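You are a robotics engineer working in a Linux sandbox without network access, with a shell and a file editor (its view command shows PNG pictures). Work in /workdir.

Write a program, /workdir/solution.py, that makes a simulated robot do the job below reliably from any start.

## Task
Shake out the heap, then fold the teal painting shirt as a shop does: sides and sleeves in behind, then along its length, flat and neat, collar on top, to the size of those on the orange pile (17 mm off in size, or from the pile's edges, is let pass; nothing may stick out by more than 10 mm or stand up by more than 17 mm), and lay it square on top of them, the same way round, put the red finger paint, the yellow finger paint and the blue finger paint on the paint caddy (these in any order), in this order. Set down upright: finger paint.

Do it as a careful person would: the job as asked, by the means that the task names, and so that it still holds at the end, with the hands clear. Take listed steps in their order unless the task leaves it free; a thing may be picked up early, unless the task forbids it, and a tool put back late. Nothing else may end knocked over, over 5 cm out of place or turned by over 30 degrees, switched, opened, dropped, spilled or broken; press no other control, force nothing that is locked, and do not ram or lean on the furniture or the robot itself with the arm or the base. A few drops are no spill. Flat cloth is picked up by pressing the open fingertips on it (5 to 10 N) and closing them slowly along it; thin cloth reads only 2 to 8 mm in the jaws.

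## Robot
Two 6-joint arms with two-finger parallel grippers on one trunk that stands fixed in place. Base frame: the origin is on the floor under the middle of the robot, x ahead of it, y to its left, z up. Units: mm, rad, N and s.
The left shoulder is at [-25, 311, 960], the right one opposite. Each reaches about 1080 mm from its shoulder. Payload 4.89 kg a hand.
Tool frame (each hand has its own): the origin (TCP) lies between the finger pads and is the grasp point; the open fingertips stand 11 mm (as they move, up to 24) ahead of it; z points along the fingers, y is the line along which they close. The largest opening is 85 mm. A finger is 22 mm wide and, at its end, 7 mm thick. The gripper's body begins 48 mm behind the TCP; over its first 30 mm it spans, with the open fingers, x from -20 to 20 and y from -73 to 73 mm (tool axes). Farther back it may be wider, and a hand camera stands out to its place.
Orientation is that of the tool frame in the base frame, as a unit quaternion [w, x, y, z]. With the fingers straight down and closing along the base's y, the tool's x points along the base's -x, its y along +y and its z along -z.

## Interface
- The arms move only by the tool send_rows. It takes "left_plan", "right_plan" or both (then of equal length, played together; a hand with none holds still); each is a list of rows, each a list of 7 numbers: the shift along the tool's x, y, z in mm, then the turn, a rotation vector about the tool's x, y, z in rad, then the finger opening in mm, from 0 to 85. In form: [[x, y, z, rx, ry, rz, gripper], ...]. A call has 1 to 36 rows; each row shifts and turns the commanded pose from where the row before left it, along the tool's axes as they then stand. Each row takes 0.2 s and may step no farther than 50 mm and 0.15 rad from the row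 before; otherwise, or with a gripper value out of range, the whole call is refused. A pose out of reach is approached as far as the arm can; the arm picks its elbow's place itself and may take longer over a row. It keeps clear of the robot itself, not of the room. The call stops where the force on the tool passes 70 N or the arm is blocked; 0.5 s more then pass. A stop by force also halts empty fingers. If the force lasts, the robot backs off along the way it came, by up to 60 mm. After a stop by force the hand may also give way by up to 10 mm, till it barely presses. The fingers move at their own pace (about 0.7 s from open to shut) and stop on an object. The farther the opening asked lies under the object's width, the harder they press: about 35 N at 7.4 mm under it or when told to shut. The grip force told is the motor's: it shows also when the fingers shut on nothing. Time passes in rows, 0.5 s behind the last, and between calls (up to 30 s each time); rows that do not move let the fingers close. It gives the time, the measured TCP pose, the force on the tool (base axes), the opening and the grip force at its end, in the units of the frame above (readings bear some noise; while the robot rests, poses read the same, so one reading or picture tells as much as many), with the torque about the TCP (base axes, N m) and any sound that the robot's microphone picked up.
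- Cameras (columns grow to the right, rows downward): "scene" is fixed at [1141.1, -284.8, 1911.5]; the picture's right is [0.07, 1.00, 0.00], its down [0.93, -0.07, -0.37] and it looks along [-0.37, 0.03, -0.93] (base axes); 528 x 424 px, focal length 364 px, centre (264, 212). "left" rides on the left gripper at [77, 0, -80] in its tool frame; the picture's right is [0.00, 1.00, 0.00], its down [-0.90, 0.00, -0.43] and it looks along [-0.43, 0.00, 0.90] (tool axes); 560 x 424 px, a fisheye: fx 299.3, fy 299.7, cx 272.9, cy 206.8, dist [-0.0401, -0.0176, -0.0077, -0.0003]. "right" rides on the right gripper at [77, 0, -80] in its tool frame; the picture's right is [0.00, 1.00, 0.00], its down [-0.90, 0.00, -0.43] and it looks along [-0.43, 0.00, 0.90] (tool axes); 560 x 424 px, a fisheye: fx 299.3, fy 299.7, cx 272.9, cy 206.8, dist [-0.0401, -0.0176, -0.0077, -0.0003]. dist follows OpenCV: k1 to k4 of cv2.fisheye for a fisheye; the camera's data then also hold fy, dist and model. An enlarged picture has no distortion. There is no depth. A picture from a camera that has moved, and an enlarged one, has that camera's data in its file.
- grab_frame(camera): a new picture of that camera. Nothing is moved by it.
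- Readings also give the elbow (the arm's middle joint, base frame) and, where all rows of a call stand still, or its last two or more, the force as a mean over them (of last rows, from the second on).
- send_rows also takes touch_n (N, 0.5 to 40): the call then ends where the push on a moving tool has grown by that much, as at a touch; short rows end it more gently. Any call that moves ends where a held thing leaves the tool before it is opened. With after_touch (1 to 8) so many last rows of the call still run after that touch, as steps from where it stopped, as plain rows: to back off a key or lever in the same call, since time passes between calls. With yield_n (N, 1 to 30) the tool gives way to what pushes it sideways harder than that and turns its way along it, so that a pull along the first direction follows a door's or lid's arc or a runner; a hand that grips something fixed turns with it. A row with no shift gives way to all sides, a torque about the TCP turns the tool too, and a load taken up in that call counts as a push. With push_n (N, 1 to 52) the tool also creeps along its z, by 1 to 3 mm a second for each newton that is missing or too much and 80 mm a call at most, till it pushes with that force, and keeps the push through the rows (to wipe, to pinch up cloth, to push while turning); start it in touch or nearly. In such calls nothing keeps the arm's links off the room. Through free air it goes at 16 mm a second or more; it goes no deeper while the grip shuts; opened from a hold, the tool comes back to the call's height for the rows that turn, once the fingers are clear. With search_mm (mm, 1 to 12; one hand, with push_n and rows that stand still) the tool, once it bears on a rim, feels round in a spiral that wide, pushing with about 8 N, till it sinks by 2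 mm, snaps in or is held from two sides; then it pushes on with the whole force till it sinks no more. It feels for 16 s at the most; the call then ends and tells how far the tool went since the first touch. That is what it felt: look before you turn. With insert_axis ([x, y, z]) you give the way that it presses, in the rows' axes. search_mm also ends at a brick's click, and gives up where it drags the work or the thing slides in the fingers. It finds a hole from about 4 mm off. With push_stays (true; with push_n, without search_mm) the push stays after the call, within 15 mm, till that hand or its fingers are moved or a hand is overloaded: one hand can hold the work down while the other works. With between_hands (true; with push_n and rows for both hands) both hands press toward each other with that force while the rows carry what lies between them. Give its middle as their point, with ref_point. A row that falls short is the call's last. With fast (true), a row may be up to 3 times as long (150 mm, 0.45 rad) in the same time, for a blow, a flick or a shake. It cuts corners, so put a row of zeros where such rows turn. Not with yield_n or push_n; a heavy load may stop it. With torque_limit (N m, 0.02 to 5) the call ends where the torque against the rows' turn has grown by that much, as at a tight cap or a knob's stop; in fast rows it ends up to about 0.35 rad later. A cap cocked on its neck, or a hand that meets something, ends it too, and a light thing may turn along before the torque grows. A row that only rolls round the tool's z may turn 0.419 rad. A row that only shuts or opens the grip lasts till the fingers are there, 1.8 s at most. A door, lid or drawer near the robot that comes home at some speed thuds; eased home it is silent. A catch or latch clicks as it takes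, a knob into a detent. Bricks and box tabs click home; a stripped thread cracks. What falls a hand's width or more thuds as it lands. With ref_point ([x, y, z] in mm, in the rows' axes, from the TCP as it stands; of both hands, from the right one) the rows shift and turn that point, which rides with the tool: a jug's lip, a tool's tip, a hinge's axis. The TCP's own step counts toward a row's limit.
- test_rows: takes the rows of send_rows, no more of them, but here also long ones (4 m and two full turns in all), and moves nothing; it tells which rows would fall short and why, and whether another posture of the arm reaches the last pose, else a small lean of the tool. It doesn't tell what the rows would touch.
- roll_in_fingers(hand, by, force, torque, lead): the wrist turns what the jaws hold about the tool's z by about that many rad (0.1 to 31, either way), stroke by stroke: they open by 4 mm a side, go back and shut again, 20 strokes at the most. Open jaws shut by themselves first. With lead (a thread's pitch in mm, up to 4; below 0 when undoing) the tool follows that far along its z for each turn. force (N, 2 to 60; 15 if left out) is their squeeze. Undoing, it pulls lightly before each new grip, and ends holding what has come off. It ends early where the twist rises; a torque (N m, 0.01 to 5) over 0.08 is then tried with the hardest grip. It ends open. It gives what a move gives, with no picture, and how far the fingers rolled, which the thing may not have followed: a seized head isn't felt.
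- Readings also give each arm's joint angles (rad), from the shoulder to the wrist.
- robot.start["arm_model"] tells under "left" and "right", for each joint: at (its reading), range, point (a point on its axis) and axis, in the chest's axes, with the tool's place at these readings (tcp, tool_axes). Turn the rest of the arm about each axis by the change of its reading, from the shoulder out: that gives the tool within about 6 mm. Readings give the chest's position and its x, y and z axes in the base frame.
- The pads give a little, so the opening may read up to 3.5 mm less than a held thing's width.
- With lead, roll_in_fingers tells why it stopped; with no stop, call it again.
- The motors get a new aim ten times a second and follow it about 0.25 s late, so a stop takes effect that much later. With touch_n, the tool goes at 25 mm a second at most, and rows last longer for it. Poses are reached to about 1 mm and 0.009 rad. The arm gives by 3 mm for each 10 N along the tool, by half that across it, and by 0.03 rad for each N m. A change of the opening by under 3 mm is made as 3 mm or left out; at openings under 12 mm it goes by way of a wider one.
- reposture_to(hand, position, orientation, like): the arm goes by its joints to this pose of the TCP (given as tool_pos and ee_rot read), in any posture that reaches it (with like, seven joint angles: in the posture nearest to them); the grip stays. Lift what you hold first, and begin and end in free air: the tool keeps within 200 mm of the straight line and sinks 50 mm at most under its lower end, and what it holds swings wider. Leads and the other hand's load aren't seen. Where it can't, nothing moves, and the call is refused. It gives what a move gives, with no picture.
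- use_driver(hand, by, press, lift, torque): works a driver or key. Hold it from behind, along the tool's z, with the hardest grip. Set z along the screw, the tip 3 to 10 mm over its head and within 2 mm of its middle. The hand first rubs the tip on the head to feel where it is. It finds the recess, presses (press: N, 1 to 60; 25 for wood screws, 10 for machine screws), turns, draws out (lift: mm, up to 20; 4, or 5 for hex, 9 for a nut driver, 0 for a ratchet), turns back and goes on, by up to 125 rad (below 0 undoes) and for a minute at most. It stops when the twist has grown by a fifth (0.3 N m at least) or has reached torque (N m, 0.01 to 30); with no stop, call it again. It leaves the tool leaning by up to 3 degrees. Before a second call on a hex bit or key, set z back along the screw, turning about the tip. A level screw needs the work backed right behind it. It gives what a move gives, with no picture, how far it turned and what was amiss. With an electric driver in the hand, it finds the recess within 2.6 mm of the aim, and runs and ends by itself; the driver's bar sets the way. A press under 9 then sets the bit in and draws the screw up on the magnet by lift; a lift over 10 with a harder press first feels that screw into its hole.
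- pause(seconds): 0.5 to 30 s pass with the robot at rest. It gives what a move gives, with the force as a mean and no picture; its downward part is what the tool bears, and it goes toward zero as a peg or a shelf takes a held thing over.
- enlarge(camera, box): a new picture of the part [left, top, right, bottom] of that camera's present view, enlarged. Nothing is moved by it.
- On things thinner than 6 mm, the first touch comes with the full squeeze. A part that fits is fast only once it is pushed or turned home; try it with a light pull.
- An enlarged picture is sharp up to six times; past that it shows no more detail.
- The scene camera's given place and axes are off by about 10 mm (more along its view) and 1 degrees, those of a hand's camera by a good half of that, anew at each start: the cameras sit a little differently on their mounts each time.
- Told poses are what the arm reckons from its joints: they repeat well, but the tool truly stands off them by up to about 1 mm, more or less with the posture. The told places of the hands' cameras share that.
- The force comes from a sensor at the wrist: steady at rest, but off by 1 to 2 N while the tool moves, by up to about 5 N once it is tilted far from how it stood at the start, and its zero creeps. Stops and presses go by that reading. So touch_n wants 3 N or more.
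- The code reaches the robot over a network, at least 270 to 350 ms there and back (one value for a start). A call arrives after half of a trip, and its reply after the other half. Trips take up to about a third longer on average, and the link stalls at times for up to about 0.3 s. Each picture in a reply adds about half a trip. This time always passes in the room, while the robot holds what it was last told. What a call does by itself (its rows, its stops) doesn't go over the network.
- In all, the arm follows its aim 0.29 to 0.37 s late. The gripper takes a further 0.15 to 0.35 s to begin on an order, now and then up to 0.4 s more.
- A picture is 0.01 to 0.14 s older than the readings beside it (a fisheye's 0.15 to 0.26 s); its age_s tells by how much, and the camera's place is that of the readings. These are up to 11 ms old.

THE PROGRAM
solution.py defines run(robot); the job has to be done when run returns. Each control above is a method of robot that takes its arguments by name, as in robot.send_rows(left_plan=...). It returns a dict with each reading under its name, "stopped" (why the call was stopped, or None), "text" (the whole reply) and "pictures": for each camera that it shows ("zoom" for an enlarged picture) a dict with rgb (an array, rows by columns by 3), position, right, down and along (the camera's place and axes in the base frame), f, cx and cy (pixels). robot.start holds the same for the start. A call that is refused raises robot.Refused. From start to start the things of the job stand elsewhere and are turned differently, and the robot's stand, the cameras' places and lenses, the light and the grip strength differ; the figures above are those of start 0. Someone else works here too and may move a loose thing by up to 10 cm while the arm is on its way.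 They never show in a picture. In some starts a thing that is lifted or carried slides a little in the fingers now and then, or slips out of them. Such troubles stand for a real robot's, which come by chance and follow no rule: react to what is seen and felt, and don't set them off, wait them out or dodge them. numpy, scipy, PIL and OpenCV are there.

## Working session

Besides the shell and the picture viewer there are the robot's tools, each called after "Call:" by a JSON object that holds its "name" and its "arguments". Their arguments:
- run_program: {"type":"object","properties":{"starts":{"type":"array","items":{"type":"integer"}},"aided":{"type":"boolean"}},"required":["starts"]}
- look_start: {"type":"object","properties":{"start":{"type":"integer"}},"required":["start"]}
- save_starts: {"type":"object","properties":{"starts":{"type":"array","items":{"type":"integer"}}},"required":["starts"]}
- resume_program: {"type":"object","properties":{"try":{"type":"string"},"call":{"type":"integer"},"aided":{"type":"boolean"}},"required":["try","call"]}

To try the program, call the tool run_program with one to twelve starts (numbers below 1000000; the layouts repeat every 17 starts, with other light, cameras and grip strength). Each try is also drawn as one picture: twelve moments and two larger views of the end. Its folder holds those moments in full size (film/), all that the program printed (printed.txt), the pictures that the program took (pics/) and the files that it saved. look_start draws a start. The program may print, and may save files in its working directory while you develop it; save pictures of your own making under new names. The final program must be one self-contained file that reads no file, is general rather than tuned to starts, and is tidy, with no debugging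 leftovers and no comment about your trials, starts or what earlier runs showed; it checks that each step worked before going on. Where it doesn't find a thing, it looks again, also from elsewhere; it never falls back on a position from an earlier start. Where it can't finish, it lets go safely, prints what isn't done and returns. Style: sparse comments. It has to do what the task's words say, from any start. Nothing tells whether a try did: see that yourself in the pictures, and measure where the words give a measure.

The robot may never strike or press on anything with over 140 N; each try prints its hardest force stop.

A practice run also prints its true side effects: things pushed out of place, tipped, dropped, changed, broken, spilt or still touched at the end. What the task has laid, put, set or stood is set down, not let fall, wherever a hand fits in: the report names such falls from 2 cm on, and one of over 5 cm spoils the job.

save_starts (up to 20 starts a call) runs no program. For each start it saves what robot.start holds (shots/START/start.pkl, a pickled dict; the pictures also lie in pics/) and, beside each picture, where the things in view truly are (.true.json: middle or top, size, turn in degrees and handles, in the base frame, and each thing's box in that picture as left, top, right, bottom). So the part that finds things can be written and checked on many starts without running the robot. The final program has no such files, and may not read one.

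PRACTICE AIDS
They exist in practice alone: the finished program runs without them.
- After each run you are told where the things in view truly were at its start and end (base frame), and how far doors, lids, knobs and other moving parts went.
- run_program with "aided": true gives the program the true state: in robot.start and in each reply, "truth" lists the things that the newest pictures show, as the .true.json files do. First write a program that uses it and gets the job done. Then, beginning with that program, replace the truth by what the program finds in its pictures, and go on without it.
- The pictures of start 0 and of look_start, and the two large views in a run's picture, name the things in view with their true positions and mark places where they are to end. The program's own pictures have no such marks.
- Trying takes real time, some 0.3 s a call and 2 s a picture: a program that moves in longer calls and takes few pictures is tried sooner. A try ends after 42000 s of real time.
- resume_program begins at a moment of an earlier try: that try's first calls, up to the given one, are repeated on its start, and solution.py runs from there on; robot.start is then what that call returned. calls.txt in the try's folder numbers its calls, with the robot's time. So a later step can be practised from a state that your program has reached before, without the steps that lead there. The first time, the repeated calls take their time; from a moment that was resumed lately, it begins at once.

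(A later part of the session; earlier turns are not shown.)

```bash
cd /workdir && cat src/a_geom.py src/b_cam.py src/c_rig.py
```

```text
import cv2
import numpy as np
from scipy import ndimage
from scipy.optimize import least_squares
from scipy.signal import find_peaks
from scipy.spatial import cKDTree
from scipy.spatial.transform import Rotation
from scipy.stats import theilslopes

rad = np.radians
UP = np.array([0.0, 0.0, 1.0])
DOWN = np.diag([-1.0, 1.0, -1.0])
HANDS = ("left", "right")
SIDE = {"left": 1, "right": -1}


class Trouble(Exception):
    """A step did not work and cannot be made good."""


# ---------------------------------------------------------------- geometry

def unit(v):
    v = np.asarray(v, float)
    return v / (np.linalg.norm(v) + 1e-12)


def turn(vector):
    return Rotation.from_rotvec(vector).as_matrix()


def turn_of(R):
    return Rotation.from_matrix(R).as_rotvec()


def rz(angle):
    return turn([0, 0, angle])


def heading(angle):
    return np.array([np.cos(angle), np.sin(angle), 0.0])


def azimuth(v):
    return np.arctan2(v[1], v[0])


def wrap(angle):
    return (angle + np.pi) % (2 * np.pi) - np.pi


def at(p, z):
    return np.array([p[0], p[1], z], float)


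def ease(u):
    return u * u * (3 - 2 * u)


def blend(R0, R1, u):
    return R0 @ turn(u * turn_of(R0.T @ R1))


def aim(az, tilt=0.0, roll=0.0):
    """Fingers leaning from straight down toward az; with no roll they close across az."""
    return rz(az) @ turn([0, -tilt, 0]) @ DOWN @ rz(roll)


def frame(along, closing):
    z = unit(along)
    y = unit(closing - z * np.dot(closing, z))
    return np.column_stack([np.cross(y, z), y, z])


def outward(hand, p):
    """Azimuth of the arm's plane when its wrist is over p."""
    w = np.asarray(p[:2], float) - [60, 420 * SIDE[hand]]
    return azimuth(w) + SIDE[hand] * np.arcsin(min(1.0, 134 / np.linalg.norm(w)))


def joints(hand, p, R):
    """Joint angles for a tool pose, and the reach in mm that is then left."""
    M = np.diag([1.0, SIDE[hand], 1.0])
    z, x = M @ R[:, 2], M @ R[:, 0]
    w = M @ np.asarray(p, float) - 242 * z - [60, 420, 960]
    q1 = -azimuth(w) - np.arcsin(min(1.0, 134 / np.hypot(w[0], w[1])))
    d, n = heading(-q1), heading(-q1 - np.pi / 2)
    q5 = np.arccos(np.clip(z @ n, -0.9999, 0.9999))
    u = z - np.cos(q5) * n
    phi = np.arctan2(-u @ d, -u[2])
    axis = np.cos(phi) * d - np.sin(phi) * UP
    w = w - 100 * axis
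    length = np.hypot(w @ d, w[2])
    q3 = np.arccos(np.clip((length ** 2 - 425 ** 2 - 392 ** 2) / (2 * 425 * 392), -1, 1))
    q2 = np.arctan2(w @ d, w[2]) - np.arctan2(392 * np.sin(q3), 425 + 392 * np.cos(q3))
    q4 = (q2 + q3 - phi + 1.3) % (2 * np.pi) - 1.3
    q6 = np.arctan2(x @ np.cross(z, axis), -x @ axis)
    return np.array([q1, q2, 0.0, q3, q4, q5, q6]), 817 - length


def spare(hand, p, R):
    """How comfortably a pose is reached, in mm; below zero it is not."""
    q, left = joints(hand, p, R)
    return min(left, 300 * (3.02 - abs(q[6])), 300 * (np.sin(q[5]) - 0.25), 300 * (2.6 - q[3]))


def bones(hand, p, R):
    """Points along the upper arm, and along the rest of the arm."""
    q, mirror = joints(hand, p, R)[0], np.array([1.0, SIDE[hand], 1.0])
    d, n, shoulder = heading(-q[0]), heading(-q[0] - np.pi / 2), np.array([60.0, 420, 960])
    elbow = shoulder + 425 * (np.sin(q[1]) * d + np.cos(q[1]) * UP)
    wrist = elbow + 392 * (np.sin(q[1] + q[3]) * d + np.cos(q[1] + q[3]) * UP)
    chain = [mirror * v for v in (elbow + 11 * n, wrist + 11 * n, wrist + 134 * n)] + [p - 242 * R[:, 2], p]
    return (mirror * np.linspace(shoulder + 138 * n, elbow + 138 * n, 12),
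            np.concatenate([np.linspace(a, b, 10) for a, b in zip(chain, chain[1:])]))


def elbow_room(left, right):
    """How far the arms stay from stopping each other, in mm."""
    return min(np.linalg.norm(a[:, None] - b[None], axis=-1).min() - (135 if i and j else 175)
               for i, a in enumerate(bones("left", *left)) for j, b in enumerate(bones("right", *right)))


def fingertips(opening):
    """How far the fingertips stand ahead of the TCP."""
    return np.sqrt(57 ** 2 - (opening / 2 - 6.3) ** 2) - 33


def touching(P, R, z, opening=20):
    """The TCP that puts the lowest edge of the fingers on P, at height z."""
    return at(P, z) - R @ [-10.7 * np.clip(8 * R[2, 0], -1, 1), 0, fingertips(opening)]


def viewing(target, R, distance, ray=(-0.14, 0.0, 0.99)):
    """The TCP from which the hand's camera has the target along a ray."""
    return target - distance * (R @ ray) - R @ [77, 0, -80]


# ---------------------------------------------------------------- pictures

class Picture:
    """A picture whose camera pose is read through the mount corrections found so far."""

    def __init__(self, data, camera, mounts):
        self.data, self.camera, self.mounts = data, camera, mounts
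        self.rgb = np.ascontiguousarray(data["rgb"])
        self.fisheye = data.get("model") == "fisheye"
        self.focal = np.array([data["f"], data.get("fy", data["f"])])
        self.centre = np.array([data["cx"], data["cy"]]) - 0.5
        axes = np.column_stack([data["right"], data["down"], data["along"]])
        self.axes = Rotation.from_matrix(axes).as_matrix()

    def pose(self):
        fix = self.mounts[self.camera]
        return np.asarray(self.data["position"]) + self.axes @ fix[:3], self.axes @ turn(fix[3:])

    def _bend(self, t):
        return t * (1 + sum(k * t ** (2 * i + 2) for i, k in enumerate(self.data["dist"])))

    def pixels(self, points):
        origin, axes = self.pose()
        c = (np.asarray(points, float) - origin) @ axes
        if self.fisheye:
            r = np.hypot(c[..., 0], c[..., 1]) + 1e-9
            t = np.arctan2(r, c[..., 2])
            scale = np.where(t < 1.15, self._bend(t), 9.0) / r
        else:
            scale = 1 / np.maximum(c[..., 2], 1e-3)
        return self.centre + self.focal * c[..., :2] * scale[..., None]

    def rays(self, pixels):
        v = (np.asarray(pixels, float) - self.centre) / self.focal
        if self.fisheye:
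            r = np.linalg.norm(v, axis=-1) + 1e-9
            grid = np.linspace(0, 1.3, 400)
            v = v * (np.tan(np.interp(r, self._bend(grid), grid)) / r)[..., None]
        d = np.concatenate([v, np.ones_like(v[..., :1])], -1) @ self.pose()[1].T
        return d / np.linalg.norm(d, axis=-1, keepdims=True)

    def on_plane(self, pixels, z):
        origin, d = self.pose()[0], self.rays(pixels)
        return origin + d * ((z - origin[2]) / d[..., 2])[..., None]

    def sample(self, points, image=None):
        uv = self.pixels(points).astype(np.float32)
        return cv2.remap(self.rgb if image is None else image, uv[..., 0], uv[..., 1], cv2.INTER_LINEAR)


class Map:
    """A level grid: rows run along the base's x, columns along its y."""

    def __init__(self, centre, half, z, step=1.0):
        half = np.broadcast_to(half, 2)
        self.origin, self.z, self.step = np.asarray(centre[:2], float) - half, z, step
        self.shape = tuple(int(2 * h / step) for h in half)
        self.points = self.place(np.moveaxis(np.indices(self.shape), 0, -1))

    def place(self, cells):
        xy = self.origin + np.asarray(cells, float) * self.step
        return np.concatenate([xy, np.full_like(xy[..., :1], self.z)], -1)

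    def cell(self, points):
        return (np.asarray(points, float)[..., :2] - self.origin) / self.step

    def read(self, image, points):
        cells = np.moveaxis(self.cell(points), -1, 0)
        return ndimage.map_coordinates(image.astype(np.float32), cells, order=1, mode="nearest")


def hsv(rgb):
    h, s, v = np.moveaxis(cv2.cvtColor(rgb.astype(np.float32) / 255, cv2.COLOR_RGB2HSV), -1, 0)
    return h, s, v


def is_wood(rgb):
    h, s, v = hsv(rgb)
    return (h > 15) & (h < 58) & (s > 0.08) & (s < 0.66) & (v > 0.25)


def disc(radius):
    return cv2.getStructuringElement(cv2.MORPH_ELLIPSE, (2 * int(radius) + 1,) * 2)


def opened(mask, radius):
    return cv2.morphologyEx(mask.astype(np.uint8), cv2.MORPH_OPEN, disc(radius)) > 0


def closed(mask, radius):
    return cv2.morphologyEx(mask.astype(np.uint8), cv2.MORPH_CLOSE, disc(radius)) > 0


def blobs(mask, least=1):
    """The connected parts of a mask, the largest first."""
    labels, count = ndimage.label(mask)
    sizes = np.bincount(labels.ravel(), minlength=count + 1)[1:]
    return [labels == i + 1 for i in np.argsort(-sizes) if sizes[i] >= least]


# ---------------------------------------------------------------- calibration on the table's grain

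def grain(picture, grid):
    rgb = picture.sample(grid.points)
    origin = picture.pose()[0]
    steep = np.linalg.norm(grid.points - origin, axis=-1) < 1.75 * (origin[2] - grid.z)
    good = cv2.erode((is_wood(rgb) & steep).astype(np.uint8), disc(3))
    tone = np.log(rgb[..., 1:].astype(np.float32).sum(-1) + 20)

    def smooth(sigma):
        weight = good.astype(np.float32)
        return cv2.GaussianBlur(tone * weight, (0, 0), sigma) / (cv2.GaussianBlur(weight, (0, 0), sigma) + 1e-4)

    fine = (smooth(0.8) - smooth(3.0)) * good
    # The grain runs mostly one way; weighting the changes along it pins down both directions.
    return fine + 2.5 * cv2.Sobel(cv2.GaussianBlur(fine, (0, 0), 1.0), -1, 1, 0, ksize=1) * good, good


def match_grain(a, b, grid, reach, half=20):
    """Places in a, where they show in b, and how sharply that is known."""
    (ta, ga), (tb, gb) = a, b
    found, pad = [], half + reach
    both = cv2.blur((ga & gb).astype(np.float32), (2 * half, 2 * half))
    for i in range(pad, grid.shape[0] - pad, half + 4):
        for j in range(pad, grid.shape[1] - pad, half + 4):
            if both[i, j] < 0.85:
                continue
            score = cv2.matchTemplate(tb[i - pad:i + pad, j - pad:j + pad],
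                                      ta[i - half:i + half, j - half:j + half], cv2.TM_CCOEFF_NORMED)
            r, c = np.unravel_index(np.argmax(score), score.shape)
            if score[r, c] < 0.6 or not (0 < r < 2 * reach and 0 < c < 2 * reach):
                continue
            s = score[r - 1:r + 2, c - 1:c + 2].astype(float)
            cross = (s[0, 2] + s[2, 0] - s[0, 0] - s[2, 2]) / 4
            curve = np.array([[2 * s[1, 1] - s[0, 1] - s[2, 1], cross], [cross, 2 * s[1, 1] - s[1, 0] - s[1, 2]]])
            if np.linalg.eigvalsh(curve)[0] < 0.01:
                continue
            shift = np.linalg.solve(curve, [(s[2, 1] - s[0, 1]) / 2, (s[1, 2] - s[1, 0]) / 2])
            found.append((grid.place([i, j]), grid.place([i + r - reach, j + c - reach] + shift),
                          np.linalg.cholesky(curve / 0.15).T))
    return found


def calibrate(pictures, mounts, grid):
    """Corrects the mounts so that all pictures agree on the table top; gives the matches per camera."""
    names = list(mounts)
    prior = np.concatenate([[9, 9, 14, .014, .014, .014] if n == "scene" else [4, 4, 5, .008, .008, .008]
                            for n in names])
    for reach, loose in ((22, 3.0), (8, 1.0), (3, 0.6)):
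        grains = [grain(p, grid) for p in pictures]
        pairs = []
        for i, a in enumerate(pictures):
            for j, b in enumerate(pictures[:i]):
                if a.camera == b.camera == "scene":
                    continue
                found = match_grain(grains[i], grains[j], grid, reach)
                if len(found) >= 3:
                    pa, pb, weight = map(np.array, zip(*found))
                    pairs.append((a, a.pixels(pa), b, b.pixels(pb), weight))

        def residuals(x):
            mounts.update(zip(names, (x * prior).reshape(-1, 6)))
            gaps = [np.einsum("nij,nj->ni", w, (a.on_plane(ua, grid.z) - b.on_plane(ub, grid.z))[:, :2]).ravel()
                    for a, ua, b, ub, w in pairs]
            return np.concatenate(gaps + [0.4 * loose * x])

        start = np.concatenate([mounts[n] for n in names]) / prior
        fit = least_squares(residuals, start, loss="cauchy" if reach < 20 else "soft_l1", f_scale=loose, max_nfev=30)
        residuals(fit.x)
    return {n: sum(len(ua) for a, ua, b, _, _ in pairs if n in (a.camera, b.camera)) for n in names}


# ---------------------------------------------------------------- motion

class Path:
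    """The rows of one hand, as poses in the base frame."""

    def __init__(self, hand, p, R, grip):
        self.hand, self.start, self.p, self.R, self.grip, self.rows = hand, p, p, R, grip, []

    def add(self, p, R, grip=None):
        self.p, self.R = np.asarray(p, float), R
        self.grip = self.grip if grip is None else float(grip)
        self.rows.append((self.p, self.R, self.grip))
        return self

    def to(self, p=None, R=None, grip=None, step=45.0, rows=1, smooth=False):
        p0, R0 = self.p, self.R
        p, R = p0 if p is None else np.asarray(p, float), R0 if R is None else R
        roll = 0.0
        if step:
            # A large roll goes the way that the wrist's range allows.
            roll = joints(self.hand, p0, R0)[0][6] - joints(self.hand, p, R)[0][6]
            roll = SIDE[self.hand] * roll if abs(roll) > 2.5 else 0.0
            R = R @ rz(-roll)
            need = max(np.linalg.norm(p - p0) / step, np.linalg.norm(turn_of(R0.T @ R) + roll * UP) / 0.14)
            rows = max(rows, int(np.ceil(need * (1.5 if smooth else 1.0))))
        for u in np.arange(1, rows + 1) / rows:
            u = ease(u) if smooth else u
            self.add(p0 + (p - p0) * u, blend(R0, R, u) @ rz(roll * u), grip)
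        return self

    def by(self, shift, **options):
        return self.to(self.p + shift, **options)

    def wait(self, rows):
        for _ in range(rows):
            self.add(self.p, self.R)
        return self

    def jaws(self, grip, rows=3, shift=(0, 0, 0.2)):
        """Works the fingers evenly; the small shift keeps the rows at their usual pace."""
        p0, g0 = self.p, self.grip
        for u in np.arange(1, rows + 1) / rows:
            self.add(p0 + u * np.asarray(shift), self.R, g0 + (grip - g0) * u)
        return self


def calmed(path, rows):
    """The path averaged over the rows of one swing, which leaves hanging cloth still."""
    places = np.array([path.start] * (rows - 1) + [row[0] for row in path.rows] + [path.p] * (rows - 1))
    path.wait(rows - 1)
    path.rows = [(places[i:i + rows].mean(0), R, grip) for i, (_, R, grip) in enumerate(path.rows)]
    return path


class Rig:
    """The robot, with the poses that it was last told and the cameras' corrections."""

    def __init__(self, robot):
        self.robot, self.reading = robot, robot.start
        self.mounts = {name: np.zeros(6) for name in ("scene",) + HANDS}
        self.told = {hand: self.measured(hand) for hand in HANDS}
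        self.grip = {hand: min(85.0, self.opening(hand)) for hand in HANDS}

    def measured(self, hand):
        w, x, y, z = self.reading[hand + "_ee_rot"]
        return np.array(self.reading[hand + "_tool_pos"], float), Rotation.from_quat([x, y, z, w]).as_matrix()

    def opening(self, hand):
        return self.reading[hand + "_opening"]

    def force(self, hand):
        return np.array(self.reading[hand + "_force"], float)

    def call(self, name, **arguments):
        reply = getattr(self.robot, name)(**arguments)
        if "left_tool_pos" in reply:
            self.reading = reply
        return reply

    def path(self, hand):
        return Path(hand, *self.told[hand], self.grip[hand])

    def play(self, *paths, **options):
        """Runs the paths together; tells whether they ran to their end."""
        count = max(len(path.rows) for path in paths)
        limit = 3 if options.get("fast") else 1
        wanted, paths = paths, [self.path(path.hand) for path in paths]
        for rows in zip(*(path.wait(count - len(path.rows)).rows for path in wanted)):
            parts = max(max(np.linalg.norm(p - path.p) / 49, np.linalg.norm(turn_of(path.R.T @ R)) / 0.147)
                        for path, (p, R, _) in zip(paths, rows))
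            for path, row in zip(paths, rows):
                path.to(*row, rows=max(1, int(np.ceil(parts / limit))), step=None)
        for first in range(0, len(paths[0].rows), 36):
            plans = {}
            for path in paths:
                p, R = self.told[path.hand]
                plans[path.hand + "_plan"] = plan = []
                for q, S, grip in path.rows[first:first + 36]:
                    plan.append([float(v) for v in (*(R.T @ (q - p)), *turn_of(R.T @ S), grip)])
                    p, R = q, S
            stopped = self.call("send_rows", **plans, **options)["stopped"]
            whole = not stopped
            for path in paths:
                p, R, self.grip[path.hand] = path.rows[first:first + 36][-1]
                now = self.measured(path.hand)
                give = 0.45 * np.linalg.norm(self.force(path.hand))
                miss = max(np.linalg.norm(now[0] - p), 200 * np.linalg.norm(turn_of(now[1].T @ R))) - give
                self.told[path.hand] = now if stopped or miss > 3 else (p, R)
                whole = whole and miss < 15
            if not whole:
                return False
        return True

    def swing_to(self, hand, p, R):
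        """A move by the joints, for large turns in free air."""
        x, y, z, w = Rotation.from_matrix(R).as_quat()
        self.call("reposture_to", hand=hand, position=[float(v) for v in p], orientation=[w, x, y, z],
                  like=[float(q) for q in joints(hand, p, R)[0]])
        self.told[hand] = self.measured(hand)

    def picture(self, camera):
        return Picture(self.call("grab_frame", camera=camera)["pictures"][camera], camera, self.mounts)

    def close_up(self, overview, points):
        """An enlarged scene picture that takes in the points."""
        uv = overview.pixels(points)
        size = overview.rgb.shape[1::-1]
        low, high = np.clip(uv.min(0), 0, size), np.clip(uv.max(0), 0, size)
        reply = self.call("enlarge", camera="scene", box=[int(v) for v in (*low, *high)])
        return Picture(reply["pictures"]["zoom"], "scene", self.mounts)
```

```bash
cd /workdir && cat src/d_find.py src/e_hands.py
```

```text
# ---------------------------------------------------------------- finding things

TABLE = 740.0
PILE_TOP = TABLE + 34
PRINT_DOTS = {175: (-82, -28), 335: (-90, 12), 0: (-66, 39), 48: (-38, 30), 125: (-28, 0), 222: (-39, -31)}


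def hue_gap(h, hue):
    return np.abs((h - hue + 180) % 360 - 180)


def middle(mask):
    return np.argwhere(mask).mean(0)


def hull(mask):
    filled = np.zeros(mask.shape, np.uint8)
    cv2.fillConvexPoly(filled, cv2.convexHull(np.argwhere(mask)[:, ::-1].astype(np.int32)), 1)
    return filled > 0


def is_teal(rgb):
    h, s, v = hsv(rgb)
    return (hue_gap(h, 174) < 26) & (s > 0.3) & (v > 0.05)


def is_orange(rgb):
    h, s, v = hsv(rgb)
    return (hue_gap(h, 22) < 16) & (s > 0.62) & (v > 0.15)


def is_pale(rgb):
    _, s, v = hsv(rgb)
    return (s < 0.3) & (v > 0.25)


def shirt_mask(picture, grid):
    """The teal shirt with its print, or None."""
    rgb = picture.sample(grid.points)
    parts = blobs(opened(is_teal(rgb), 2 / grid.step), 3000 / grid.step ** 2)
    if not parts:
        return None
    inner = hull(parts[0]) & ~is_wood(rgb) & ~is_orange(rgb) | hull(parts[0]) & is_pale(rgb)
    return ndimage.binary_fill_holes(blobs(parts[0] | opened(inner & (hsv(rgb)[2] > 0.5), 5 / grid.step))[0])


def find_edge(picture, y):
    """The x of the table's near edge, over the stretch of y given."""
    grid = Map([640, np.mean(y)], [160, np.ptp(y) / 2], TABLE, 1.0)
    rgb = np.median(picture.sample(grid.points).astype(float), axis=1)
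    tone = ndimage.gaussian_filter1d(rgb[:, 0] + rgb[:, 1] - rgb[:, 2], 2.5, order=1)
    return grid.origin[0] + np.argmax(tone[5:-5]) + 5


def find_orange(picture):
    grid = Map([880, 0], [260, 560], PILE_TOP - 8, 3.0)
    rgb = picture.sample(grid.points)
    for part in blobs(opened(is_orange(rgb), 2), 1500):
        if (hull(part) & is_pale(rgb)).sum() > 200:
            return grid.place(np.argwhere(hull(part)))
    return None


def find_print(picture, grid, shirt):
    """The middle and heading of the folded shirt that a mask covers, by its print, or None."""
    rgb = picture.sample(grid.points)
    for part in blobs(opened(is_pale(rgb) & hull(shirt), 2), 3000):
        oval = hull(part)
        white = np.median(rgb[part], axis=0)
        h, s, _ = hsv(np.clip(rgb * (220 / white), 0, 255))
        seen, model = [], []
        for dot in blobs(opened(oval & (s > 0.3), 4), 150):
            tone = np.degrees(np.angle(np.exp(1j * rad(h[dot])).mean()))
            hue = min(PRINT_DOTS, key=lambda k: hue_gap(tone, k))
            if dot.sum() < 800 and hue_gap(tone, hue) < 20:
                seen.append(complex(*grid.place(middle(dot))[:2]))
                model.append(complex(*PRINT_DOTS[hue]))
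        if len(seen) >= 4:
            seen, model = np.array(seen), np.array(model)
            angle = np.angle(np.sum((seen - seen.mean()) * np.conj(model - model.mean())))
            shifts = seen - model * np.exp(1j * angle)
            if np.abs(shifts - shifts.mean()).max() < 9:
                return np.array([shifts.mean().real, shifts.mean().imag, grid.z]), angle
    return None


def outline(mask, grid):
    line = max(cv2.findContours(mask.astype(np.uint8), cv2.RETR_EXTERNAL, cv2.CHAIN_APPROX_NONE)[0], key=len)
    return grid.place(line[:, 0, ::-1])


def footprint(pictures, grid):
    """Where all pictures show the shirt; what is raised off the table drops out."""
    mask, seen = np.ones(grid.shape, bool), np.zeros(grid.shape, bool)
    for picture in pictures:
        rgb = picture.sample(grid.points)
        teal = closed(is_teal(rgb), 3)
        mask &= teal | (rgb.max(-1) < 25)
        seen |= teal
    parts = blobs(opened(mask & seen, 2), 3000)
    return ndimage.binary_fill_holes(parts[0]) if parts else None


def low_ends(picture, centre):
    """Rays to the low ends of the shirt that hangs about centre, and the shirt's mask."""
    origin = picture.pose()[0]
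    across = np.cross(unit(at(centre - origin, 0)), UP)
    sheet = centre + np.arange(-130, 170)[:, None, None] * UP + np.arange(-170, 171)[:, None] * across
    r, g, b = np.moveaxis(cv2.GaussianBlur(picture.sample(sheet).astype(np.float32), (0, 0), 1.5), -1, 0)
    parts = blobs(opened((g - r > 0.28 * g) & (np.abs(b - 0.92 * g) < 0.25 * g + 3) | (r + g + b < 20), 4), 2500)
    parts = [part for part in parts if part[-1].any()]
    if not parts:
        return [], None
    low = ndimage.gaussian_filter1d(np.where(parts[0].any(0), parts[0].argmax(0), len(sheet)).astype(float), 1.5)
    ends = find_peaks(-low, prominence=7, distance=18)[0]
    rays = []
    for end in ends[low[ends] < low.min() + 65]:
        near = np.arange(max(0, end - 14), min(len(low), end + 15))
        rays.append(unit(sheet[int(low[end]), int(near[low[near] < low[end] + 5].mean())] - origin))
    return rays, picture.pixels(sheet[parts[0]][::5])


def hanging_ends(pictures, centre):
    """The two places that best explain the low ends in all pictures, or None."""
    views = [(picture, *low_ends(picture, centre)) for picture in pictures]
    rays = [(picture.pose()[0], ray) for picture, found, _ in views for ray in found]
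    origins, rays = (np.reshape([item[i] for item in rays], (-1, 3)) for i in (0, 1))
    points = (origins[:, None] + np.arange(170, 430, 4)[:, None] * rays[:, None]).reshape(-1, 3)
    if not len(points):
        return None
    miss = np.minimum(np.linalg.norm(np.cross(points[:, None] - origins, rays), axis=-1), 25) ** 2
    outside = sum(np.minimum(cKDTree(mask).query(picture.pixels(points))[0], 25) ** 2
                  for picture, _, mask in views if mask is not None)
    cost = np.minimum(miss[:, None], miss[None]).sum(-1) + outside + outside[:, None]
    gap = points[:, None] - points
    cost += 0.01 * (np.linalg.norm(gap[..., :2], axis=-1) - 75) ** 2 + 1e4 * (np.linalg.norm(gap, axis=-1) < 35)
    return points[list(np.unravel_index(np.argmin(cost), cost.shape))]


def side_of(mask, grid, p, u, first, last):
    """The mask's edge to the left of the line through p along u, between two distances: a point and a direction."""
    v, along = np.cross(UP, u), np.arange(first, last, 4.0)
    inside = grid.read(mask, p + along[:, None, None] * u + np.arange(-260.0, 260)[:, None] * v) > 0.5
    along, aside = along[inside.any(1)], 259.5 - inside[inside.any(1), ::-1].argmax(1)
    if len(along) < 5:
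        raise Trouble("the shirt does not lie as it should")
    slope = theilslopes(aside, along)[0]
    return p + np.median(aside - slope * along) * v, unit(u + slope * v)


def meet(p, u, q, v):
    return p + u * np.cross(q - p, v)[2] / np.cross(u, v)[2]


def crossing(mask, grid, p, u):
    """Where the line through p along u enters and leaves the mask, or None."""
    line = p + np.arange(-450.0, 450)[:, None] * u
    inside = np.flatnonzero(grid.read(mask, line) > 0.5)
    return (line[inside[0]], line[inside[-1]]) if len(inside) else None


# ---------------------------------------------------------------- handling cloth

BODY = np.array([[x, y, -48] for x in (-22, 22) for y in (-60, 60)] + [[0, 0, -20]]
                + [[x, y, -110] for x in (-42, 42) for y in (-42, 42)]
                + [[x, y, z] for x in (60, 98) for y in (-20, 20) for z in (-65, -105)])


def hold(middle, az, span, rows=0, pitch=0.0, splay=0.0, rise=0.0, yaws=(-90, 90)):
    """Two hands side by side, facing az, reached after some rows; rise lifts the left one."""
    return np.array([*middle, az, span, pitch, splay, rise, *rad(yaws), rows], float)


def lean_to_reach(hand, P, R):
    """The least lean of the tool, to or from its shoulder, that lets the fingertips reach P."""
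    axis = np.cross(heading(outward(hand, P)), UP)
    folded = joints(hand, P - 20 * R[:, 2], R)[0][3] > 2.45
    best = -np.inf, R
    for degrees in range(86):
        S = turn(axis * rad(-degrees if folded else degrees)) @ R
        q, left = joints(hand, P - 20 * S[:, 2], S)
        if q[3] < 2.45 if folded else left > 30 - 0.3 * degrees:
            return S
        best = max(best, (left, S), key=lambda item: item[0])
    return best[1]


class Hands:
    """Moves of one or both hands over a table with things on it."""

    def __init__(self, rig):
        self.rig, self.edge, self.blocks = rig, 0.0, {}

    def paths(self):
        return [self.rig.path(hand) for hand in HANDS]

    def go(self, *paths, **options):
        if not self.rig.play(*paths, **options):
            raise Trouble("an arm was stopped")

    def floor(self, points):
        """The height of what lies under the points."""
        z = np.where(points[:, 0] > self.edge - 10, TABLE, 0.0)
        for centre, az, half, top in self.blocks.values():
            gap = (np.abs((points - at(centre, 0)) @ rz(az))[:, :2] - half).max(1)
            z = np.where(gap < 40, np.maximum(z, top - (top - TABLE) * np.clip((gap - 10) / 30, 0, 1)), z)
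        return z

    def headroom(self, p, R):
        points = p + BODY @ R.T
        return (points[:, 2] - self.floor(points)).min() - 4

    def pose(self, key, hand):
        az, span, pitch, splay, rise = key[3:8]
        P = key[:3] + heading(az + np.pi / 2) * SIDE[hand] * span / 2 + UP * rise * (hand == "left")
        P[2] = max(P[2], self.floor(P[None])[0] + 2)
        yaw = key[8 + HANDS.index(hand)]
        R = rz(az) @ turn([0, -pitch, 0]) @ turn([-splay * SIDE[hand], 0, 0]) @ aim(yaw)
        twist = az + yaw - outward(hand, P)
        R = lean_to_reach(hand, P, R @ rz(twist - np.clip(twist, -2.8, 2.8)))
        p = P - 20 * R[:, 2]
        return p + UP * max(0.0, -self.headroom(p, R)), R

    def held(self, az, **options):
        """The present hold, facing about az."""
        A, B = (p + 20 * R[:, 2] for p, R in (self.rig.told[hand] for hand in HANDS))
        return hold(at((A + B) / 2, B[2]), az + wrap(azimuth(B - A) + np.pi / 2 - az),
                    np.linalg.norm((A - B)[:2]), rise=A[2] - B[2], **options)

    def carry(self, keys, calm=1, settle=8):
        """Paths through holds. Averaging over one swing of the cloth (calm rows) leaves it hanging still."""
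        rows = [a + (b - a) * u for a, b in zip(keys, keys[1:]) for u in np.arange(1, b[-1] + 1) / b[-1]]
        rows = np.array([keys[0]] * (calm - 1) + rows + [keys[-1]] * (calm - 1))
        paths = self.paths()
        for path in paths:
            odd = turn_of(path.R @ self.pose(keys[0], path.hand)[1].T)
            for i in range(len(rows) - calm + 1):
                p, R = self.pose(rows[i:i + calm].mean(0), path.hand)
                S = turn(odd * max(0.0, 1 - (i + 1) / settle)) @ R
                path.add(p + 20 * (R[:, 2] - S[:, 2]), S)
        return paths

    def stances(self, hand, P, z, az):
        """Tool orientations for a pinch with the jaws across az, the plainest first."""
        found = []
        for off in range(-50, 51, 5):
            if abs(az + rad(off) - outward(hand, P)) > 2.95:
                continue
            for tilt in range(-50, 66, 5):
                R = aim(az + rad(off), rad(tilt))
                p = touching(P, R, z)
                if min(spare(hand, p, R), spare(hand, p + 45 * UP, R)) > 4 and self.headroom(p, R) > 0:
                    found.append((abs(off) + 0.5 * abs(tilt), R))
        if not found:
            raise Trouble("the shirt is out of reach")
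        return sorted(found, key=lambda item: item[0])

    def pair_stance(self, points, z, yaws):
        """Orientations for a pinch with both hands that keep the arms apart."""
        left, right = (self.stances(hand, P, z, yaw) for hand, P, yaw in zip(HANDS, points, yaws))
        pairs = sorted(((a + b, A, B) for a, A in left[:150] for b, B in right[:10]), key=lambda item: item[0])
        rooms = []
        for _, A, B in pairs:
            a, b = touching(points[0], A, z), touching(points[1], B, z)
            rooms.append(min(elbow_room((a + [0, y, 40], A), (b, B)) for y in (0, 60, 120)))
            if rooms[-1] > 8:
                break
        return pairs[np.argmax(rooms)][1:]

    def hover(self, spots, z, opening):
        paths = {}
        for hand in sorted(spots, reverse=True):
            (P, R), path = spots[hand], self.rig.path(hand)
            over = touching(P, R, z + 40)
            if "right" in paths and P[1] < spots["right"][0][1] + 100:
                aside = over + [0, 170, 0]
                path.to(aside + UP * max(0.0, 15 - self.headroom(aside, R)), R, opening)
                path.wait(len(paths["right"].rows) - len(path.rows) - 3)
            else:
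                path.to(over + 45 * UP, R, opening)
            paths[hand] = path.to(over, R, opening)
        self.go(*paths.values())

    def pinch(self, spots, z, least, push=9.5):
        """Presses the hovering fingertips on the cloth and shuts them, again and harder where they catch too little."""
        rig = self.rig
        free = {hand: rig.force(hand)[2] for hand in spots}
        opening = max(rig.grip[hand] for hand in spots)
        self.go(*(rig.path(hand).to(touching(P, R, z + 12), rows=2).to(touching(P, R, z, opening), rows=3).wait(2)
                  for hand, (P, R) in spots.items()))
        hands = list(spots)
        for attempt in range(3):
            # The fingertips advance as they shut, so the hand gives way.
            back = {hand: (fingertips(30) - fingertips(opening)) * rig.told[hand][1][:, 2] for hand in hands}
            if attempt:
                self.go(*(rig.path(hand).by(back[hand], grip=opening).wait(3) for hand in hands))
            missing = {hand: np.clip(push + 1.5 * attempt - rig.force(hand)[2] + free[hand], -10, 8) for hand in hands}
            if max(abs(n) for n in missing.values()) > 1:
                self.go(*(rig.path(hand).by(-UP * n / 2.3).wait(1) for hand, n in missing.items()))
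            if opening > 40:
                self.go(*(rig.path(hand).jaws(opening / 2 + 15).jaws(30, 3, -0.6 * back[hand]).by(-0.4 * back[hand], rows=2)
                          for hand in hands))
            rig.play(*(rig.path(hand).to(grip=0) for hand in hands))
            hands = [hand for hand in hands if rig.opening(hand) < least]
            if not hands:
                break
        self.check_hold(spots)

    def tauten(self, most):
        """Moves the right hand away from the left one until the cloth between them pulls."""
        away = unit(self.rig.told["right"][0] - self.rig.told["left"][0])
        self.rig.play(self.rig.path("right").by(most * away, step=3.5), touch_n=3.5)

    def check_hold(self, hands=HANDS):
        if min(self.rig.opening(hand) for hand in hands) < 0.8:
            raise Trouble("the shirt slipped from the fingers")
```

```bash
cd /workdir && cat src/f_shirt.py
```

```text
# ---------------------------------------------------------------- the shirt

LENGTH, WIDTH = 435.0, 325.0
FOLDED = np.array([229.0, 189.0])
FOLD_LINE = 94.0
HOOK = np.array([580.0, 20.0, 1340.0])


class Shirt:
    """Shakes the shirt out, folds it and lays it on the pile."""

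    bite, fold_opening, fold_inset, comb, rev, side_opening, arc = 14, 44, 10, 25, 185, 30, False

    def __init__(self, rig):
        self.rig, self.hands = rig, Hands(rig)
        self.go, self.carry = self.hands.go, self.hands.carry
        self.overview = rig.picture("scene")

    def look(self, centre, half, z=TABLE + 4):
        grid = Map(centre, half, z)
        return self.rig.close_up(self.overview, grid.points[::grid.shape[0] - 1, ::grid.shape[1] - 1].reshape(-1, 3)), grid

    def look_at_shirt(self):
        picture, grid = self.look([self.edge + 190, self.right - 190], [260, 330])
        mask = shirt_mask(picture, grid)
        if mask is None:
            raise Trouble("the shirt is not where it was laid")
        return mask, grid

    def survey(self):
        rig = self.rig
        orange = find_orange(self.overview)
        if orange is None:
            raise Trouble("the orange pile was not found")
        pile, right = orange.mean(0), orange[:, 1].min()
        edge = find_edge(self.overview, [right - 380, right - 40])
        targets = {"left": np.array([pile[0] - 110, pile[1] + 130, TABLE]), "right": np.array([edge + 200, right - 230, TABLE])}
        pictures = [self.look(targets["right"], 330)[0], self.look(targets["left"] + [60, 30, 0], 260)[0]]
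        for off, tilt, roll, distance in ((0, 25, 80, 330), (0, 10, 0, 430), (35, 20, -60, 330)):
            paths = []
            for hand, target in targets.items():
                R = aim(outward(hand, target) - SIDE[hand] * rad(off), rad(tilt), -SIDE[hand] * rad(roll))
                paths.append(rig.path(hand).to(viewing(target, R, distance + 40 * (hand == "left")), R, 85).wait(2))
            self.go(*paths)
            pictures += [rig.picture(hand) for hand in HANDS]
        calibrate(pictures, rig.mounts, Map([880, right - 60], [340, 620], TABLE, 2.0))
        self.edge = self.hands.edge = find_edge(pictures[0], [right - 380, right - 40])
        self.find_pile(pile)

    def find_pile(self, near):
        picture, grid = self.look(near, 240, PILE_TOP)
        parts = blobs(opened(is_orange(picture.sample(grid.points)), 4), 8000)
        found = parts and find_print(picture, grid, parts[0])
        if not found:
            raise Trouble("the orange pile was not found")
        self.pile, self.facing = found
        self.rim = picture.on_plane(picture.pixels(outline(hull(parts[0]), grid)), PILE_TOP - 12)
        self.right = self.rim[:, 1].min()
        self.hands.blocks["pile"] = (self.pile, self.facing, FOLDED / 2 + 12, PILE_TOP + 8)

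    def clear_view(self, paths=None):
        left, right = paths or self.hands.paths()
        left.to([self.edge - 100, self.right + 130, 960], aim(rad(-60)))
        right.to([self.edge - 70, self.right - 480, 960], aim(rad(100)))
        self.go(left, right)

    def release(self, paths, opening, retreat):
        for path in paths:
            path.jaws(opening, 1).wait(2)
            for shift in (retreat, 60 * UP):
                P = path.p + 20 * path.R[:, 2] + shift
                R = lean_to_reach(path.hand, P, path.R)
                path.to(P - 20 * R[:, 2], R, rows=2)
        self.clear_view(paths)

    def pinch_both(self, points, yaws, opening, least, z=TABLE - 2.5):
        spots = dict(zip(HANDS, zip(points, self.hands.pair_stance(points, z, yaws))))
        self.hands.hover(spots, z, opening)
        self.hands.pinch(spots, z, least)

    def hang_by_cuff(self):
        rig = self.rig
        self.overview = rig.picture("scene")
        grid = Map([820, 150], [280, 600], TABLE + 20, 2.0)
        heap = at(grid.place(middle(shirt_mask(self.overview, grid))), TABLE)
        R = aim(rad(20), rad(10))
        self.go(rig.path("left").to(viewing(heap + [20, -50, 0], R, 300), R, 85).wait(2), self.scan_path(62))
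        picture, grid = self.look(heap, 220, TABLE + 2)
        mask = footprint([picture, rig.picture("left")], grid)
        rim = outline(mask, grid)
        corner = rim[np.argmax(rim @ heading(rad(-72)))]
        inward = unit(grid.place(middle(mask)) - corner)
        P, az = corner + 19 * inward, azimuth(inward) - np.pi / 2
        spots = {"left": (P, self.hands.stances("left", P, TABLE, az)[0][1])}
        self.hands.hover(spots, TABLE, 32)
        self.hands.pinch(spots, TABLE - 1, 2.0, 7)
        above = at(P, 1000) - [20, 0, 0]
        path = rig.path("left").to(above, lean_to_reach("left", above, aim(az))).to([660, 180, 1260], aim(az, rad(20)), step=40)
        self.go(calmed(path.to(HOOK, aim(rad(20), rad(15)), step=30), 6).wait(4))

    def scan_path(self, degrees):
        R = aim(rad(degrees), rad(60))
        return self.rig.path("right").to(viewing(HOOK - 480 * UP, R, 290, (-0.43, 0, 0.9)), R, 85).wait(2)

    def find_free_cuff(self):
        """Two ends hang lowest: a corner of the hem, and the free cuff on the side away from the neck."""
        pictures = []
        for degrees in (62, 88, 114, 140):
            self.go(self.scan_path(degrees))
            pictures.append(self.rig.picture("right"))
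        p, R = self.rig.told["left"]
        ends = hanging_ends(pictures, p - 480 * UP)
        if ends is None:
            raise Trouble("the shirt does not hang from the hand")
        gap = ends[0] - ends[1]
        return ends if np.cos(azimuth(gap) - azimuth(-R[:, 0]) + rad(75)) + gap[2] / 30 > 0 else ends[::-1]

    def take_free_cuff(self):
        rig = self.rig
        for _ in range(4):
            cuff, hem = self.find_free_cuff()
            for az in sorted(rad(np.arange(50, 141, 5)), key=lambda az: abs(wrap(az - azimuth(hem - cuff)))):
                R = aim(az, rad(65))
                p = cuff + 20 * UP - 8 * R[:, 2]
                if min(spare("right", p - back * R[:, 2], R) for back in (0, 55, 110)) > 10:
                    break
            self.go(rig.path("right").to(p - 110 * R[:, 2], R, 78).to(p, step=30))
            rig.play(rig.path("right").to(grip=0))
            if rig.opening("right") > 2:
                break
            self.go(rig.path("right").jaws(78).to(p - 110 * R[:, 2]))
        self.hands.check_hold()

    def shake_and_spread(self):
        """Holding both cuffs, draws the shirt over the table's edge: it lies face down, hem near."""
        y = max(self.right - 185, -375)

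        def over(x, height, rows):
            return hold([self.edge + x, y, TABLE + height], 0, 410, rows, yaws=(80, 90))

        paths = self.hands.paths()
        for path in paths:
            path.to(*self.hands.pose(over(-70, 380, 0), path.hand), rows=20)
        self.go(*(calmed(path, 3) for path in paths))
        self.hands.check_hold()
        shake = [over(-70, height, 1) for height in (380, 440, 440, 330, 330, 440, 440, 330, 330, 380, 380)]
        self.go(*self.carry(shake), fast=True)
        self.hands.check_hold()
        keys = [shake[-1], over(-70, 380, 2), over(-60, 130, 7), over(290, 170, 11), over(325, 50, 4)]
        self.release(self.carry(keys), 40, [0, 0, 30])

    def turn_over(self):
        """By the corners of the hem: the shirt then lies face up, collar near, with a pleat across it."""
        mask, grid = self.look_at_shirt()
        rim = outline(mask, grid)
        a, b = (rim[np.argmax(rim @ [-1, 0.8 * side, 0])] for side in (1, -1))
        v = unit(a - b)
        u = np.cross(v, UP)
        self.pinch_both([a + 14 * (u - v), b + 14 * (u + v)], azimuth(u) + rad([-90, 90]), 32, 2.7)
        start = self.hands.held(0)
        span, y = start[4] + 6, max(self.right - 180, -330 + 0.9 * (self.edge - 590))

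        def over(x, height, rows):
            return hold([self.edge + x, y, TABLE + height], 0, span, rows)

        keys = [start, hold(start[:3] + [20, 0, 60], start[3], span, 2), over(90, 290, 6), over(40, 470, 5), over(18, 445, 2)]
        self.go(*self.carry(keys, 5))
        self.hands.check_hold()
        keys = [keys[-1], over(42, 418, 2), over(88, 385, 3), over(160, 310, 4), over(235, 235, 3), over(145, 160, 5),
                over(295, 30, 7), over(322, 8, 2)]
        self.release(self.carry(keys), 26, [self.comb, 0, 20 - 0.8 * self.comb])

    def fold_sides(self):
        """Lifts the shirt by one fold line, so that this side drops behind, and lays it down over the other side."""
        mask, grid = self.look_at_shirt()
        rim, centre = outline(mask, grid), grid.place(middle(mask))
        hem, v = side_of(mask, grid, centre, heading(-np.pi / 2), -110, 110)
        u = np.cross(UP, v)
        side = crossing(mask, grid, hem - 55 * u, v)[1] + 55 * u
        left, right = (rim[np.argmax(rim @ (-u + 0.25 * sign * v))] for sign in (-1, 1))
        across = unit(unit(right - left) + v)
        shoulder = crossing(mask, grid, right + (FOLD_LINE - 55) * across, np.cross(UP, across))[0]
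        points = [shoulder + self.bite * u, side - (WIDTH / 2 - FOLD_LINE) * v - 38 * u]
        self.pinch_both(points, [azimuth(u)] * 2, self.side_opening, 3.0)
        span, near = 325.0, self.edge + 25
        ahead = self.rim[self.rim[:, 0] < near + 215]
        top = min(self.right + 60, (ahead[:, 1] + 24 * (ahead[:, 0] > near + 165)).min(initial=np.inf) - 10)
        y, yaws = top - 24 - self.bite - 8, (-90, -90)

        def over(x, height, rows, pitch=0.0):
            return hold([near + x, y - span / 2, TABLE + height], 0, span, rows, pitch, yaws=yaws)

        start = self.hands.held(np.pi / 2, yaws=yaws)
        keys = [start, hold(start[:3] + [0, 15, 50], start[3] - 0.1, start[4], 2, yaws=yaws),
                hold([near + 110, y - 110, TABLE + 200], 0.6, 300, 7, yaws=yaws), over(-75, 370, 8)]
        self.go(*self.carry(keys, 5))
        self.hands.tauten(52)
        self.hands.check_hold()
        span = self.hands.held(0)[4] - 3
        k = self.rev - 185
        keys = [over(-75, 370, 0), over(-70, 210, 6), over(235, 210, 12), over(195 - k / 2, 187 + k, 3, 0.15), over(140 - k, 130 + k, 4, 0.5),
                over(105 - k, 70, 3, 0.8), over(80 - k, 40, 2, 0.95), over(5, 30, 5, 0.95), over(-15, 14, 2, 0.95)]
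        self.release(self.carry(keys), 14, [-20, 0, 20])

    def fold_onto_pile(self):
        """Lifts the strip by its middle, so that it hangs doubled, and lays it on the pile, collar first."""
        mask, grid = self.look_at_shirt()
        centre = grid.place(middle(mask))
        sides = [side_of(mask, grid, centre, heading(sign * np.pi / 2), -150, 150) for sign in (1, -1)]
        u = unit(sides[0][1] - sides[1][1])
        v = np.cross(u, UP)
        centre += (((outline(mask, grid) - centre) @ u).max() - 231) * u
        a, b = crossing(mask, grid, centre, v)
        a = a + max(self.fold_inset - 2, self.edge + 6 - a[0]) * v
        self.pinch_both([a, b - self.fold_inset * v], azimuth(u) + rad([-90, 90]), self.fold_opening, 4.8, TABLE)
        start, u = self.hands.held(np.pi / 2), heading(self.facing)
        span, start[6] = start[4] + 2, 0.3
        pitch = 0.9 if self.arc else 0.3

        def over(x, height, rows, pitch):
            return hold(self.pile + x * u + (8 + height) * UP, self.facing, span, rows, pitch, 0.15)

        ahead = next(x for x in range(126 if self.arc else 118, 0, -4)
                     if min(spare(hand, *self.hands.pose(over(x, 228, 0, pitch), hand)) for hand in HANDS) > 2)
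        keys = [start, hold(start[:3] + [0, 10, 50], start[3] - 0.05, span, 2, splay=0.3),
                hold(start[:3] + [20, 60, 200], 0.9, span, 6, splay=0.25),
                hold(start[:3] + [40, 160, 300], 0.3, span, 6, splay=0.15), over(ahead - 15, 250, 9, pitch), over(ahead, 228, 2, pitch)]
        self.go(*(path.wait(2) for path in self.carry(keys, 4)))
        self.hands.check_hold()
        end = -112 + 0.84 * (self.fold_opening / 2 - 7)
        if self.arc:
            keys = [keys[-1], over(ahead - 10, 205, 1, 0.9), over(50, 175, 3, 0.95), over(-15, 125, 3, 1.0), over(end + 28, 65, 3, 1.05), over(end, 16, 3, 1.05)]
        else:
            keys = [keys[-1], over(ahead - 8, 205, 1, 0.3), over(-10, 110, 6, 0.6), over(end + 23, 40, 4, 0.9), over(end, 14, 3, 1.0)]
        self.go(*self.carry(keys))
        self.release(self.hands.paths(), 20, -34 * u + 18 * UP)
```

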